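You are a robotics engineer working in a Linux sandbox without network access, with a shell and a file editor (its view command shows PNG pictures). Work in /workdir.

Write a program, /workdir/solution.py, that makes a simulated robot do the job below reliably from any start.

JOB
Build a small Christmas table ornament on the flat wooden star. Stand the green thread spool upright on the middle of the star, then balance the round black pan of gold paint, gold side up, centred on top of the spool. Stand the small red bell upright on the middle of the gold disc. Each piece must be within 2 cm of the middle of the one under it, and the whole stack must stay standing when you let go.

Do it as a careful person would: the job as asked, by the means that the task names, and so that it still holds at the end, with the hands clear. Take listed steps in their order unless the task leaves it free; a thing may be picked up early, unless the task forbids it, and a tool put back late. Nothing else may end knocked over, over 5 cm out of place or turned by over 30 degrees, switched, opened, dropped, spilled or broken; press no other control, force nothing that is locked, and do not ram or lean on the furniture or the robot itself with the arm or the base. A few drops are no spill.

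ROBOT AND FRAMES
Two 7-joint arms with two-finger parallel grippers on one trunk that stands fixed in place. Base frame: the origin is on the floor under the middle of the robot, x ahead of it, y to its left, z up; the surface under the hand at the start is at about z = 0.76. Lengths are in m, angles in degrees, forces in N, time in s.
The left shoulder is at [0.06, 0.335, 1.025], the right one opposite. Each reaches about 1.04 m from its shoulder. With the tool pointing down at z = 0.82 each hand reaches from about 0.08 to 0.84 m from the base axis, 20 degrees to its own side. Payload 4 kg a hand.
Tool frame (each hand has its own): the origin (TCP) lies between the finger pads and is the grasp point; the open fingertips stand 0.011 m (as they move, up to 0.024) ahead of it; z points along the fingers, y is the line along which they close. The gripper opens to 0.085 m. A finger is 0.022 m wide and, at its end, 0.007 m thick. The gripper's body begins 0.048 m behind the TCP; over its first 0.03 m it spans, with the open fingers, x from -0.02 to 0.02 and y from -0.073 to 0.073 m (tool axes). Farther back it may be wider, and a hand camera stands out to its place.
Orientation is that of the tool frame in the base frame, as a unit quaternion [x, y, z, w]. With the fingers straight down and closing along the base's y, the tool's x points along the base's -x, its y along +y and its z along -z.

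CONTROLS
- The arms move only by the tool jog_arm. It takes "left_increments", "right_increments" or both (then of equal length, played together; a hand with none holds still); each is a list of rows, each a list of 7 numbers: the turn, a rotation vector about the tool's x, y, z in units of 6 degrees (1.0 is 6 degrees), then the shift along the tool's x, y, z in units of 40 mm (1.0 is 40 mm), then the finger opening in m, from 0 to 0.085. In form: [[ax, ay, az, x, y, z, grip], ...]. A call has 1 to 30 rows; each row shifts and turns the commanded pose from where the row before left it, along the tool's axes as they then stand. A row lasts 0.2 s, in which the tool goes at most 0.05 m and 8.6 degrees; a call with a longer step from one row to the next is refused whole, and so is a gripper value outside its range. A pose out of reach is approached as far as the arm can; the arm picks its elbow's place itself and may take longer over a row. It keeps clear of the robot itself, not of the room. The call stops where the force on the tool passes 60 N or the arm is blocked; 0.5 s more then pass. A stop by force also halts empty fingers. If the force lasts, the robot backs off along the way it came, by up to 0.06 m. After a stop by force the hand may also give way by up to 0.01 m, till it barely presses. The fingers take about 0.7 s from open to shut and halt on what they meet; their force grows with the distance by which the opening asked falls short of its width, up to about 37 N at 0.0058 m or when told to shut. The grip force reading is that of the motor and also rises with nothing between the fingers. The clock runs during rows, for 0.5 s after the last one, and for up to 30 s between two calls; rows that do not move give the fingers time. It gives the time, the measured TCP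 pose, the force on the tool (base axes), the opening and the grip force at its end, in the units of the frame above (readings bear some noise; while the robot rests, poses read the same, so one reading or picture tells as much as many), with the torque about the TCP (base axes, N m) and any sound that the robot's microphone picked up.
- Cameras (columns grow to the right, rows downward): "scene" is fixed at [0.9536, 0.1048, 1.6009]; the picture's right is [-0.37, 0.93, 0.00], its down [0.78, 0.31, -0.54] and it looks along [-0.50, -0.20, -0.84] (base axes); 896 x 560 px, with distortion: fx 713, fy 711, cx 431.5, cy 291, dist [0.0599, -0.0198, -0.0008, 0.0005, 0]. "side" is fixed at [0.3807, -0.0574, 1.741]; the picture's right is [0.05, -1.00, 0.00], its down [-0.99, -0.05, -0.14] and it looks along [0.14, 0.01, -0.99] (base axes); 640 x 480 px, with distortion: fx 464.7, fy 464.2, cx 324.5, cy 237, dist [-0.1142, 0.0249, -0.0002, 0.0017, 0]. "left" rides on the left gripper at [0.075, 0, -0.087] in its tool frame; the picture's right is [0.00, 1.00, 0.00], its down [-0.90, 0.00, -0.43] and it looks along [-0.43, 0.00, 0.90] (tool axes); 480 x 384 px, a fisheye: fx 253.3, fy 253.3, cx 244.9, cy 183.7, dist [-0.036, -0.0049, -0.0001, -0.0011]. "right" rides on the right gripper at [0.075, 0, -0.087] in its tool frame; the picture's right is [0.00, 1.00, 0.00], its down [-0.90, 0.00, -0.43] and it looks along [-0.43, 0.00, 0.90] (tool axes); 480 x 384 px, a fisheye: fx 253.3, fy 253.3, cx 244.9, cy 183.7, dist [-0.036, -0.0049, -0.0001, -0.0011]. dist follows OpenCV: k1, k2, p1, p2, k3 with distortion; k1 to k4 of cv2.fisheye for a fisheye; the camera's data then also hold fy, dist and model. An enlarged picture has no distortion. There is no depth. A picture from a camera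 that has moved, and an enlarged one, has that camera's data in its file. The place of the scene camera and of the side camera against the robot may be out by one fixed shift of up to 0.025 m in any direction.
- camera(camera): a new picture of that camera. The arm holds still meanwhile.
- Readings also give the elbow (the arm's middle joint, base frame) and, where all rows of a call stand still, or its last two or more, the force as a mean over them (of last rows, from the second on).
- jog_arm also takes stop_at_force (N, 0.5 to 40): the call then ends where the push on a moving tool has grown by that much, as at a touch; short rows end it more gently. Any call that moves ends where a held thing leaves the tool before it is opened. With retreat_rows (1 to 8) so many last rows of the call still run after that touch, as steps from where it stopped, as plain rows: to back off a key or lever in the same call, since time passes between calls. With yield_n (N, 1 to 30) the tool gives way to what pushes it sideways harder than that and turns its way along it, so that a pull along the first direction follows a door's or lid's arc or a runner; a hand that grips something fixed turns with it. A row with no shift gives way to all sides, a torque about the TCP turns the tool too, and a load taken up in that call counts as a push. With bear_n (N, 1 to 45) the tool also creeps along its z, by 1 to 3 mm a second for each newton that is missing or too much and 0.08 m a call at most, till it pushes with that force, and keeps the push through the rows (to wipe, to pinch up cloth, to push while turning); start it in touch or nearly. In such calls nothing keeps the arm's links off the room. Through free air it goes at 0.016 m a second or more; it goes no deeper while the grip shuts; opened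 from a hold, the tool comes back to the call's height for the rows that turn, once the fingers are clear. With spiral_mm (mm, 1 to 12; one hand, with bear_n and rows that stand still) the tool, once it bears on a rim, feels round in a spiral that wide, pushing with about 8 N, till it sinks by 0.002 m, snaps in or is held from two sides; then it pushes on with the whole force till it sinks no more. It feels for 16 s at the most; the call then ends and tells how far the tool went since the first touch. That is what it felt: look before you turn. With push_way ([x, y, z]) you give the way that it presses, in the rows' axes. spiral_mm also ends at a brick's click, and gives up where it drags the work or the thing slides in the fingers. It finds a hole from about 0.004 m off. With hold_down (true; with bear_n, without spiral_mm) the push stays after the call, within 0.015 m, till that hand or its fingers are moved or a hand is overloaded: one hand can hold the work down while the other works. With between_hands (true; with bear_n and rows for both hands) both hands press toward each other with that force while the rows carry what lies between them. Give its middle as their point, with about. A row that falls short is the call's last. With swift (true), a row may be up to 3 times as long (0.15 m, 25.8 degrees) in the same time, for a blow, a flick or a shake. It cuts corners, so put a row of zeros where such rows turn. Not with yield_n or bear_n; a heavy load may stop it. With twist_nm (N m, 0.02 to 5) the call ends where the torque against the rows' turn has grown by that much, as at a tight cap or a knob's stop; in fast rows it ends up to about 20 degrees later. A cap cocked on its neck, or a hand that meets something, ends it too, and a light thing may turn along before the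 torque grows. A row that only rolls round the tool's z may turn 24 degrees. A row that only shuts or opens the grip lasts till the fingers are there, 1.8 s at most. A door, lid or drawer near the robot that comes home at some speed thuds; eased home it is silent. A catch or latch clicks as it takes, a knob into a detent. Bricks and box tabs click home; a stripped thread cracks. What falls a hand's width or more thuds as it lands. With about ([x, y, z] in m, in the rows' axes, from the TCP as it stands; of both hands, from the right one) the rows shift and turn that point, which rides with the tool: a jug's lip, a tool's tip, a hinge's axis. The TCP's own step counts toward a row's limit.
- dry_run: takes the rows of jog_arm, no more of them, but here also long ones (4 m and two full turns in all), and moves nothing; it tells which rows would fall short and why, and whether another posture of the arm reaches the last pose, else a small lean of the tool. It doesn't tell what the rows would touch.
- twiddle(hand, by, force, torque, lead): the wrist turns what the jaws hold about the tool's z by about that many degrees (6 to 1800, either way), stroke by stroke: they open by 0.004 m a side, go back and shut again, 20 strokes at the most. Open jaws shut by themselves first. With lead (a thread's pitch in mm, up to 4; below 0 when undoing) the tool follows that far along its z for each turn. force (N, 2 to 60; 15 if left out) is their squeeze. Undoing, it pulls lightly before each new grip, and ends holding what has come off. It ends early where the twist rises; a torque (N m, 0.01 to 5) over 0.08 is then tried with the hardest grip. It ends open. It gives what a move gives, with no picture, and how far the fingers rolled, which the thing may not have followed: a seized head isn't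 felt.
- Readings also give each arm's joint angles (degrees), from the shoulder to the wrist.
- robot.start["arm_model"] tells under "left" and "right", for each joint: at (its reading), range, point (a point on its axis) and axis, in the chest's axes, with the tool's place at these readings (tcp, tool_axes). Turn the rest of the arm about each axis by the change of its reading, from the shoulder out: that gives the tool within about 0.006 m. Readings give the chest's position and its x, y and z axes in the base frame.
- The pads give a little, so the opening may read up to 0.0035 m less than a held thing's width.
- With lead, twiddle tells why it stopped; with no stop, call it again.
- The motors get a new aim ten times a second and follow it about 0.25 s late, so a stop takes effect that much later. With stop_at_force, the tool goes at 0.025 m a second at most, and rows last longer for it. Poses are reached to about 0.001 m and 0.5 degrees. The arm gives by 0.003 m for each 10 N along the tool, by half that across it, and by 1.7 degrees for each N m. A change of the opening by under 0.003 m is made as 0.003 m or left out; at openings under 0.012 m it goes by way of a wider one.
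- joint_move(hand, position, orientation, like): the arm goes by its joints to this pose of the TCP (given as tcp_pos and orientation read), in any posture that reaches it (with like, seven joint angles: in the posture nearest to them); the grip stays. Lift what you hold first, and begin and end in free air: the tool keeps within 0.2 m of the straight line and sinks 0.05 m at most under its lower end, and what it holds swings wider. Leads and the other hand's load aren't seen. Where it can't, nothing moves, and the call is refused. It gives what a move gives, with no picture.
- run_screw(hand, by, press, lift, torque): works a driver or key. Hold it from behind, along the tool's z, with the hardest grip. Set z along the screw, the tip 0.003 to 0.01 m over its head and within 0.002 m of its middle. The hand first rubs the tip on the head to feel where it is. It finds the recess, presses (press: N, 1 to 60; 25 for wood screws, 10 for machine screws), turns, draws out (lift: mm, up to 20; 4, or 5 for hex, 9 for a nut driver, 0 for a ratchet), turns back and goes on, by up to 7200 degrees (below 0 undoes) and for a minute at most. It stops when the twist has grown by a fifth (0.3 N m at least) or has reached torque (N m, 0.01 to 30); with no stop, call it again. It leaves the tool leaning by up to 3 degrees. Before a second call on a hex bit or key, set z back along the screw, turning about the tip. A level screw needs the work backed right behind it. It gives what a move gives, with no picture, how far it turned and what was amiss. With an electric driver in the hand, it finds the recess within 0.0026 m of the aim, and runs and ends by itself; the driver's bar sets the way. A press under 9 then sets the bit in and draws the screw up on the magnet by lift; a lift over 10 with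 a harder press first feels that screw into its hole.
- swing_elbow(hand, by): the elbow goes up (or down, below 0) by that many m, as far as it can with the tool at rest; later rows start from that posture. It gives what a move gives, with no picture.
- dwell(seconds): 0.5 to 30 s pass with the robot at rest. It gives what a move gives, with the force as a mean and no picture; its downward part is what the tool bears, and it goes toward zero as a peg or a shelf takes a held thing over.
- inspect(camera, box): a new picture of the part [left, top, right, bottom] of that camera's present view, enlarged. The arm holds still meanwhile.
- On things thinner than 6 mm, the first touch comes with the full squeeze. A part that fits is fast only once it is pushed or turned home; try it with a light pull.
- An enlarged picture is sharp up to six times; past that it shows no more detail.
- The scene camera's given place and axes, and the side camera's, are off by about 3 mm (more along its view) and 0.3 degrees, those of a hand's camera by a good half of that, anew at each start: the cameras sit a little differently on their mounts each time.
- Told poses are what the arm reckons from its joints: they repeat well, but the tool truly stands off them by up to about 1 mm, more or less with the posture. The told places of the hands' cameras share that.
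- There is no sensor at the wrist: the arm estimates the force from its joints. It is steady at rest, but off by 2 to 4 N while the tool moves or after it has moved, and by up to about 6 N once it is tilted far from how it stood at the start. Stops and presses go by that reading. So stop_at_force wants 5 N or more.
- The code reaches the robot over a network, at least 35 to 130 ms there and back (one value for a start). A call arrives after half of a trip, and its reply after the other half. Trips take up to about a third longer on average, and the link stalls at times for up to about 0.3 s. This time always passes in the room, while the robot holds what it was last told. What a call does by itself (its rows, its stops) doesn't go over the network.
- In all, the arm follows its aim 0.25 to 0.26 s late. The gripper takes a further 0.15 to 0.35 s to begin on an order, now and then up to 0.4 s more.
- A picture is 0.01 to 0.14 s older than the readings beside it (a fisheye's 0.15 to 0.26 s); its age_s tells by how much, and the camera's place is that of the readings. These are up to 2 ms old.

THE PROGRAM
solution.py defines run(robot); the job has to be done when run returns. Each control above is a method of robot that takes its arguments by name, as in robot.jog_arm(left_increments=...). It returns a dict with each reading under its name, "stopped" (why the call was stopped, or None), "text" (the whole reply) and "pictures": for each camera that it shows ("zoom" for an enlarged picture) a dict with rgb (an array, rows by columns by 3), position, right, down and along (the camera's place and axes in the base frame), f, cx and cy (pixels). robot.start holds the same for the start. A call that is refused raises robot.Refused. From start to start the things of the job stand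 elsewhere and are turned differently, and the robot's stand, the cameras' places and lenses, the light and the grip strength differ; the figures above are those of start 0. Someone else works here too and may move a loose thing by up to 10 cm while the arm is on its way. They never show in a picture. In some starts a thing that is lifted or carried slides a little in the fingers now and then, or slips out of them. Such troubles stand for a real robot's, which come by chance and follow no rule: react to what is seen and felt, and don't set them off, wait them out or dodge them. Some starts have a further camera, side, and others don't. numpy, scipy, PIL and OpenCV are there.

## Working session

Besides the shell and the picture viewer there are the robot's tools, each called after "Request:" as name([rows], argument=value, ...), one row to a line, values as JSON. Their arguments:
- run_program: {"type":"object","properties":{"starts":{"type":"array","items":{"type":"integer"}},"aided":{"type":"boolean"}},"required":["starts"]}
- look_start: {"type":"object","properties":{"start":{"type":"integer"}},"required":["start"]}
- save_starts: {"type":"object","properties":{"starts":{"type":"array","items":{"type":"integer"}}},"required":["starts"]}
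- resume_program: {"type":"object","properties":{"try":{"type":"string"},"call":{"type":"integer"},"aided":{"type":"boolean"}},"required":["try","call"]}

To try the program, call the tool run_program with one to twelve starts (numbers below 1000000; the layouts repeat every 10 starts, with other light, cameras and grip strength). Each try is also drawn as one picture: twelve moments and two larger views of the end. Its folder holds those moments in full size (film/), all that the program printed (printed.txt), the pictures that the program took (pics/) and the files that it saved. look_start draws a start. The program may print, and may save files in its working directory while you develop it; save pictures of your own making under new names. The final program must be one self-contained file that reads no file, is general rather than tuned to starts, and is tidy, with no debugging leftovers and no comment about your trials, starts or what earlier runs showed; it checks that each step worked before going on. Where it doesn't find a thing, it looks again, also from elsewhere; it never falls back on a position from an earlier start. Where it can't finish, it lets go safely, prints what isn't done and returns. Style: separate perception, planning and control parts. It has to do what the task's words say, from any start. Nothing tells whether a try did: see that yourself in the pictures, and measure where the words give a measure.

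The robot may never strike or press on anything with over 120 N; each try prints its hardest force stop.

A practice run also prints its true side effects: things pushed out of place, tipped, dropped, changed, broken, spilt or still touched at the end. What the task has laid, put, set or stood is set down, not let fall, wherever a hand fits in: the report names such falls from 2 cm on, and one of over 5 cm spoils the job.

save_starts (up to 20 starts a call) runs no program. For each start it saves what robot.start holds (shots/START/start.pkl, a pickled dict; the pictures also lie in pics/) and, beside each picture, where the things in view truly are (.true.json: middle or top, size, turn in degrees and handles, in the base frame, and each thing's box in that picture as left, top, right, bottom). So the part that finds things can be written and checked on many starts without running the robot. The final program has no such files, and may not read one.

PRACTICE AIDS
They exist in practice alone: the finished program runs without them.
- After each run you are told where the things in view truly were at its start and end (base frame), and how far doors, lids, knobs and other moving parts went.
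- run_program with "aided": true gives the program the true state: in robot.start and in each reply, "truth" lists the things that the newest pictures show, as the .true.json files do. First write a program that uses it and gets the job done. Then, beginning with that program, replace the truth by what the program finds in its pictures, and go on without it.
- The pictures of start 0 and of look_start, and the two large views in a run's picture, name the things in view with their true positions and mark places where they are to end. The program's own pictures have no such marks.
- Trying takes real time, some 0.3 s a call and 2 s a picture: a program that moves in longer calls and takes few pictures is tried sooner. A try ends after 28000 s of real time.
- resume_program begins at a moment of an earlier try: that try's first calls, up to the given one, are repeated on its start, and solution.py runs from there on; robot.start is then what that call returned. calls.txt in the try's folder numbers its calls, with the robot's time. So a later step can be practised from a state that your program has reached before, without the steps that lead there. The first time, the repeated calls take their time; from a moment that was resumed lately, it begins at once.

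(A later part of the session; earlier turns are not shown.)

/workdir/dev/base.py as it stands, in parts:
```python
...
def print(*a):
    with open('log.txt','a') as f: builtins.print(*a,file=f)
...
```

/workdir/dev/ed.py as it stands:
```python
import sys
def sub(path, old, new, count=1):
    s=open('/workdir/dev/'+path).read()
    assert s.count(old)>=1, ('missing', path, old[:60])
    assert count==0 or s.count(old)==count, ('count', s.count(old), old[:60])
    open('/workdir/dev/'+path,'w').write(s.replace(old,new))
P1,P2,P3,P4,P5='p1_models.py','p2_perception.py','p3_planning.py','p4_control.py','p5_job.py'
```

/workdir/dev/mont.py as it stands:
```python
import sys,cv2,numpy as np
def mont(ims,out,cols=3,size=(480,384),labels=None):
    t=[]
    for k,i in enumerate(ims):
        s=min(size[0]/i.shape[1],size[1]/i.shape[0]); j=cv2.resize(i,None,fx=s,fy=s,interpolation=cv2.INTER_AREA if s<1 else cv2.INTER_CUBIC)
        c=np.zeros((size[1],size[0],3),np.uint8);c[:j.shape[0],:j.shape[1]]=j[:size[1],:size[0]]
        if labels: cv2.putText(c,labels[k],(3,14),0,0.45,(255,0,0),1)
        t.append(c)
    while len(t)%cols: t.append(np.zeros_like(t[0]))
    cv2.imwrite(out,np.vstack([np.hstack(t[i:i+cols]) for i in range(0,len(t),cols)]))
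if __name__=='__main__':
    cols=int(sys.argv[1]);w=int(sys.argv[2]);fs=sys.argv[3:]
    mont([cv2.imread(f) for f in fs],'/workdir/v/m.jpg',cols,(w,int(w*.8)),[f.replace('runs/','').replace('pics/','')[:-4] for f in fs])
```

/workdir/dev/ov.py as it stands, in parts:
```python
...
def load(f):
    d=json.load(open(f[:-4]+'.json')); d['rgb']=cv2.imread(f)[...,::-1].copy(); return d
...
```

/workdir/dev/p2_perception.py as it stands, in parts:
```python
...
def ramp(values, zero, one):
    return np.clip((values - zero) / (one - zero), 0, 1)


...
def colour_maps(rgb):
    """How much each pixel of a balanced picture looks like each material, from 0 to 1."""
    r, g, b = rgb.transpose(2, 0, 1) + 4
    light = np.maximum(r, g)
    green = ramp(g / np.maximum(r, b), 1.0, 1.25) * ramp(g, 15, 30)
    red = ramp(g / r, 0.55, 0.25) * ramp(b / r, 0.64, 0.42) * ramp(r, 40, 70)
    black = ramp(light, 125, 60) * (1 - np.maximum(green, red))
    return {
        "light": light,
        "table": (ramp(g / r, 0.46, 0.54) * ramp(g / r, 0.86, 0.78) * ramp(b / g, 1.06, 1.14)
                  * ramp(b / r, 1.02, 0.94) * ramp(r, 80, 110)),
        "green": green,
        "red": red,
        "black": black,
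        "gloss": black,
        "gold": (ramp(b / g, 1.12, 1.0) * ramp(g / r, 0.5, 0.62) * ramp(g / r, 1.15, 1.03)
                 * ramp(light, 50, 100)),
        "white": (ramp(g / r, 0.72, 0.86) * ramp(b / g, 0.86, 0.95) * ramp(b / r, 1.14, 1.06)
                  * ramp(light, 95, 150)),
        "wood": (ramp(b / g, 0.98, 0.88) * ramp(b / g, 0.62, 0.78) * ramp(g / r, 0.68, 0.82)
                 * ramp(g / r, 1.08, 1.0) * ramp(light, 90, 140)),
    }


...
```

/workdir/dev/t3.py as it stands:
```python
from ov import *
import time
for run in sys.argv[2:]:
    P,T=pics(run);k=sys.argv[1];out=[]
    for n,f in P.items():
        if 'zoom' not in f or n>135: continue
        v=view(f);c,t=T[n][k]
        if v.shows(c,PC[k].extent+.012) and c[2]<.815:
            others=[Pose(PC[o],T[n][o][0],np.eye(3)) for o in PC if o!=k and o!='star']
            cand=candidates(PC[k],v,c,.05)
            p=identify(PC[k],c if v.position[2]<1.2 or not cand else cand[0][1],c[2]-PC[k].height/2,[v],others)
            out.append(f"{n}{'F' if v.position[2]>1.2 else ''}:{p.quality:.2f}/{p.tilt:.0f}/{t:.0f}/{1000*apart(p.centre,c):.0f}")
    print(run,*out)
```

View /workdir/v/m.jpg

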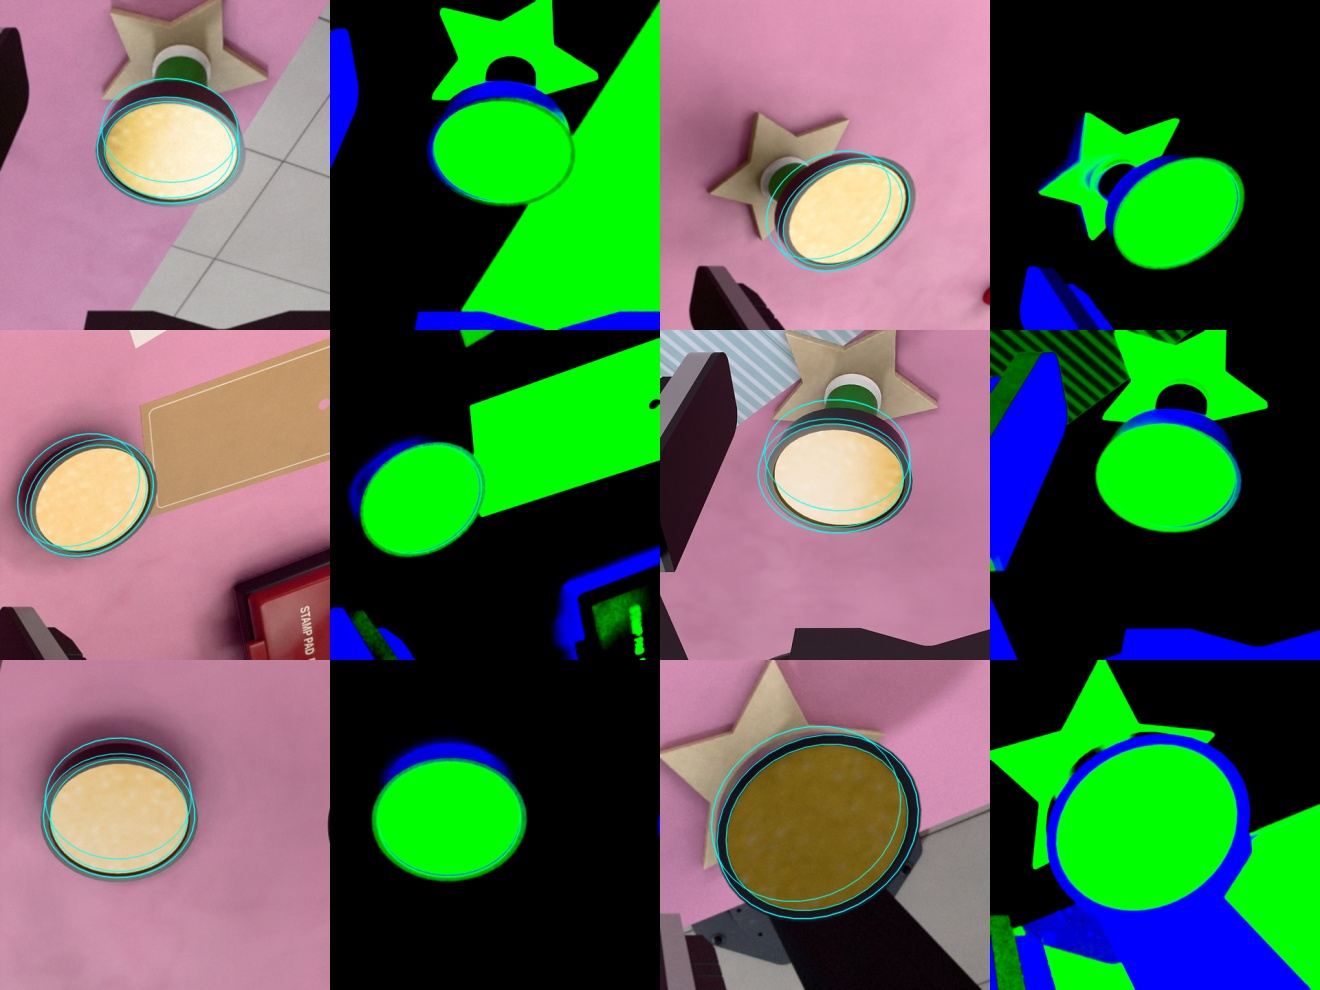

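```bash
cd /workdir/dev && python3 - <<'E'
from ed import *
sub(P2,'''    black = ramp(light, 125, 60) * (1 - np.maximum(green, red))
''','''    dark = ramp(light, 125, 60) * (1 - np.maximum(green, red))
    grey = ramp(b / g, 0.75, 0.9) * ramp(g / r, 0.7, 0.78) * ramp(light, 205, 160) * (1 - green)
''')
sub(P2,'''        "black": black,
        "gloss": black,
''','''        "black": np.maximum(dark, grey),
        "gloss": dark,
''')
sub(P2,'''                 * ramp(light, 50, 100)),''','''                 * ramp(light, 50, 100) * (1 - grey)),''')
E
python3 t3.py pan 010_start0 009_start{2,3,5,6,7,8,9}; cat t_coarse.py
```

```text
010_start0 11F:0.93/2/0/14 45:0.94/0/0/2 48:0.94/1/0/5 52:0.88/2/0/1 69:0.79/0/0/2 88:0.90/58/0/1 90:0.89/58/0/1 97:0.84/95/0/1 101:0.95/1/0/2 119:0.90/59/0/2 121:0.91/59/0/1 134:0.95/1/0/2
009_start2 11F:0.95/2/0/15 47:0.96/1/0/2 51:0.95/1/0/2 66:0.95/0/2/1 69:0.97/1/2/3 100:0.94/1/2/1 111:0.94/0/2/1
009_start3 12F:0.95/3/0/14 47:0.95/0/0/3 50:0.97/0/0/5 54:0.93/1/0/1 69:0.97/0/1/4 72:0.96/0/1/2 87:0.94/1/1/1 97:0.94/0/1/3 100:0.92/0/1/1
009_start5 12F:0.94/1/0/23 46:0.95/0/0/2 53:0.93/1/0/2 71:0.98/1/2/4 86:0.95/1/2/3 99:0.89/1/2/3
009_start6 11F:0.92/0/0/18 48:0.92/0/0/3 51:0.94/1/0/3 55:0.93/1/0/2 72:0.96/1/1/4 76:0.92/0/1/2 108:0.92/2/1/1 119:0.92/0/1/2 123:0.91/0/1/3
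009_start7 11F:0.93/2/0/23 46:0.94/0/0/4 49:0.95/0/0/8 53:0.91/1/0/2 69:0.94/0/2/1 88:0.92/0/2/2 99:0.93/0/2/1 102:0.93/1/2/4
009_start8 12F:0.93/1/0/15 44:0.94/0/0/4 47:0.97/0/0/6 51:0.93/1/0/3 85:0.93/1/2/3
009_start9 11F:0.92/2/0/16 70:0.91/1/0/2 73:0.95/1/0/3 83F:0.93/2/0/16 86:0.94/1/0/2 89:0.97/0/0/4 93:0.92/1/0/2 107F:0.94/2/0/16 110:0.94/1/0/1 113:0.95/0/0/4 117:0.93/1/0/1 133:0.95/0/0/3
import sys,json,glob,pickle,time
exec(open('dev/p1_models.py').read()+open('dev/p2_perception.py').read())
N={STAR:'wooden star',SPOOL:'thread spool',PAN:'gold paint pan',BELL:'bell ornament'}
res={p:[] for p in N}
t0=time.time()
for s in map(int,sys.argv[1:]):
    st=pickle.load(open(f'shots/{s}/start.pkl','rb'))
    for c,pic in st['pictures'].items():
        g=table_gain(pic['rgb']);v=View(pic,g if g is not None else np.ones(3))
        T={t['name']:t for t in json.load(open(f'shots/{s}/pics/000_{c}.true.json'))['things']}
        for p in N:
            if N[p] not in T: continue
            cs=candidates(p,v);tr=np.array(T[N[p]]['centre'])
            good=max([sc for sc,pt in cs if apart(pt,tr)<.04],default=0);bad=max([(sc,tuple(pt[:2].round(2).tolist())) for sc,pt in cs if apart(pt,tr)>=.04],default=(0,0))
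            res[p].append((s,c,good,bad))
print(time.time()-t0)
for p,r in res.items():
    for cams in (('scene',),('side',),('left','right')):
        q=[x for x in r if x[1] in cams]
        print(p.name,cams,'true',np.percentile([x[2] for x in q],[0,10,50,90]).round(2),'false',np.percentile([x[3][0] for x in q],[50,90,100]).round(2),'wrong first',sum(x[3][0]>=x[2] for x in q),len(q), [(x[0],round(float(x[2]),2),round(float(x[3][0]),2),x[3][1]) for x in q if x[3][0]>=x[2] and len(cams)==1][:4])
```

```bash
cd /workdir && grep -h "recognise" runs/009_start*/log.txt runs/010*/log.txt | python3 -c "
import sys,re,numpy as np
from collections import defaultdict
D=defaultdict(list)
for l in sys.stdin:
    m=re.search(r'recognise (\dv) (\w+) c=\[(.*?)\] tilt=(\d+).*q=([\d.]+) err=\[(.*?)\]',l)
    e=np.array(m[6].split(),float)
    D[m[2],m[1],bool(np.hypot(*e[:2])<35)].append((float(m[5]),m[3]))
for k,v in sorted(D.items()):
    q=[x[0] for x in v];print(k,len(q),np.percentile(q,[0,10,50,90,100]).round(2),max(v)[1] if not k[2] else '')
"; python3 - <<'E'
import json
for s in (9,):
    T={}
    for c in ('scene','side','left','right'):
        try:
            for t in json.load(open(f'/workdir/shots/{s}/pics/000_{c}.true.json'))['things']: T[t['name'],tuple(t['centre'])]=t.get('size')
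        except Exception as e: print(e)
    for k,v in T.items(): print(k,v)
E
```

```text
('bell', '1v', True) 14 [0.89 0.91 0.93 0.94 0.94] 
('bell', '2v', True) 36 [0.85 0.88 0.9  0.91 0.94] 
('pan', '1v', False) 9 [0.4  0.42 0.53 0.55 0.55] 0.4288 0.0181 0.8576
('pan', '1v', True) 29 [0.82 0.83 0.85 0.87 0.95] 
('pan', '2v', True) 46 [0.6  0.61 0.67 0.84 0.85] 
('spool', '1v', False) 8 [0.04 0.04 0.1  0.23 0.24] 0.3017 0.2518 0.7811
('spool', '1v', True) 13 [0.55 0.6  0.88 0.92 0.92] 
('spool', '2v', False) 1 [0.01 0.01 0.01 0.01 0.01] 0.4421 0.0771 0.7847
('spool', '2v', True) 57 [0.73 0.78 0.86 0.88 0.9 ] 
('star', '1v', True) 15 [0.82 0.93 0.95 0.97 0.97] 
('star', '2v', True) 46 [0.8  0.84 0.86 0.92 0.94] 
('thread spool', (0.563, 0.086, 0.781)) [0.028, 0.028, 0.043]
('wooden star', (0.628, -0.165, 0.763)) [0.086, 0.081, 0.005]
('gold paint pan', (0.339, -0.211, 0.765)) [0.058, 0.058, 0.011]
('bell ornament', (0.433, 0.035, 0.769)) [0.022, 0.022, 0.018]
('gift tag', (0.62, -0.21, 0.76)) None
('gift tag', (0.615, -0.305, 0.76)) None
('creasing pen', (0.66, -0.024, 0.765)) [0.136, 0.012, 0.01]
('paper burnisher', (0.652, -0.085, 0.763)) [0.143, 0.02, 0.006]
('ink pad lid', (0.624, -0.43, 0.777)) None
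('ink pad', (0.625, -0.43, 0.767)) [0.078, 0.056, 0.014]
('striped card', (0.725, 0.255, 0.76)) None
```

```bash
cd /workdir && ls shots/9/pics shots/19/pics | grep png; python3 dev/mont.py 2 760 shots/9/pics/000_scene.png shots/19/pics/000_scene.png shots/{9,19}/pics/000_side.png 2>&1 | tail -1
```

```text
000_left.png
000_right.png
000_scene.png
000_side.png
000_left.png
000_right.png
000_scene.png
000_side.png
```

View /workdir/v/m.jpg

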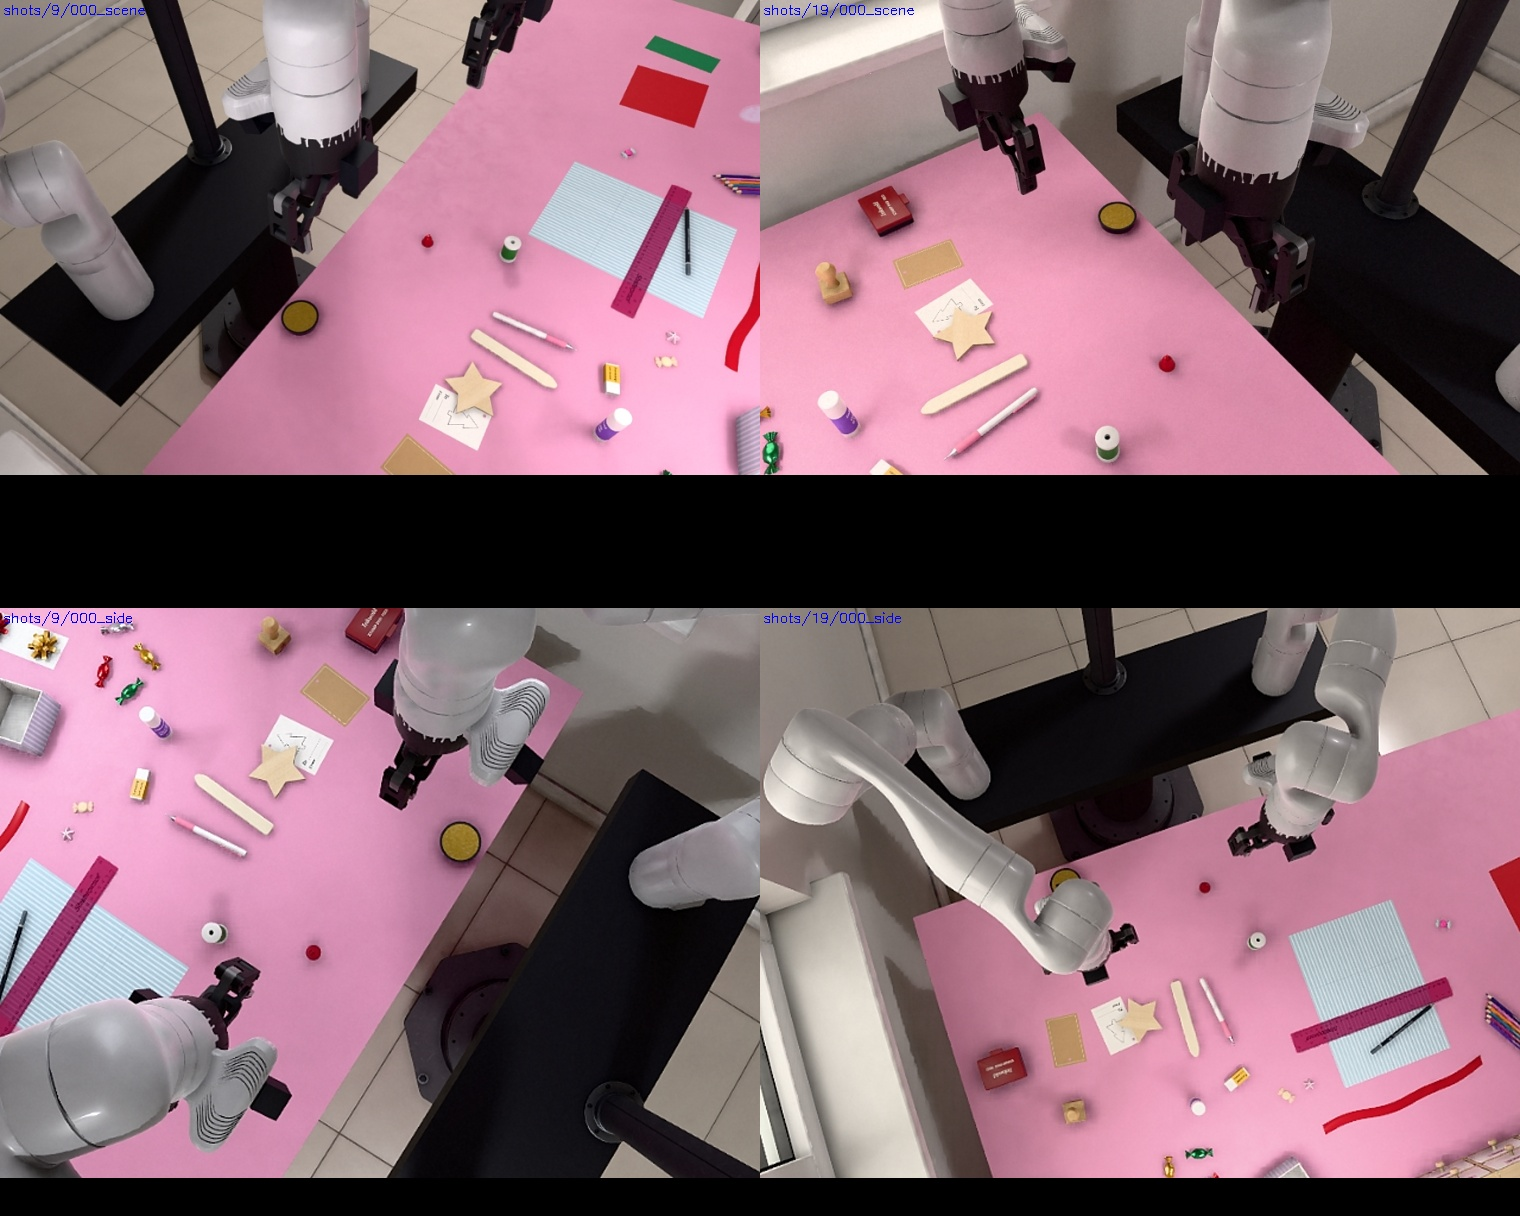

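```bash
cd /workdir && grep -h "recognise 1v spool" runs/009_start*/log.txt runs/010*/log.txt | grep -E "q=0\.[567]" | cut -c1-170; grep -l "recognise 1v spool.*q=0\.[567]" runs/009_start*/log.txt runs/010*/log.txt; ls shots/*/pics/000_side.png | wc -l
```

```text
[ 32    38] recognise 1v spool c=[0.6867 0.1037 0.7596] tilt=89 hd=157 bot=0.7453 q=0.55 err=[ 10.7  -5.3 -14.4] ttilt=90 (0.7s)
[ 33    38] recognise 1v spool c=[0.6866 0.1035 0.7598] tilt=89 hd=158 bot=0.7454 q=0.55 err=[ 10.6  -5.5 -14.2] ttilt=90 (0.7s)
runs/009_start0/log.txt
20
```

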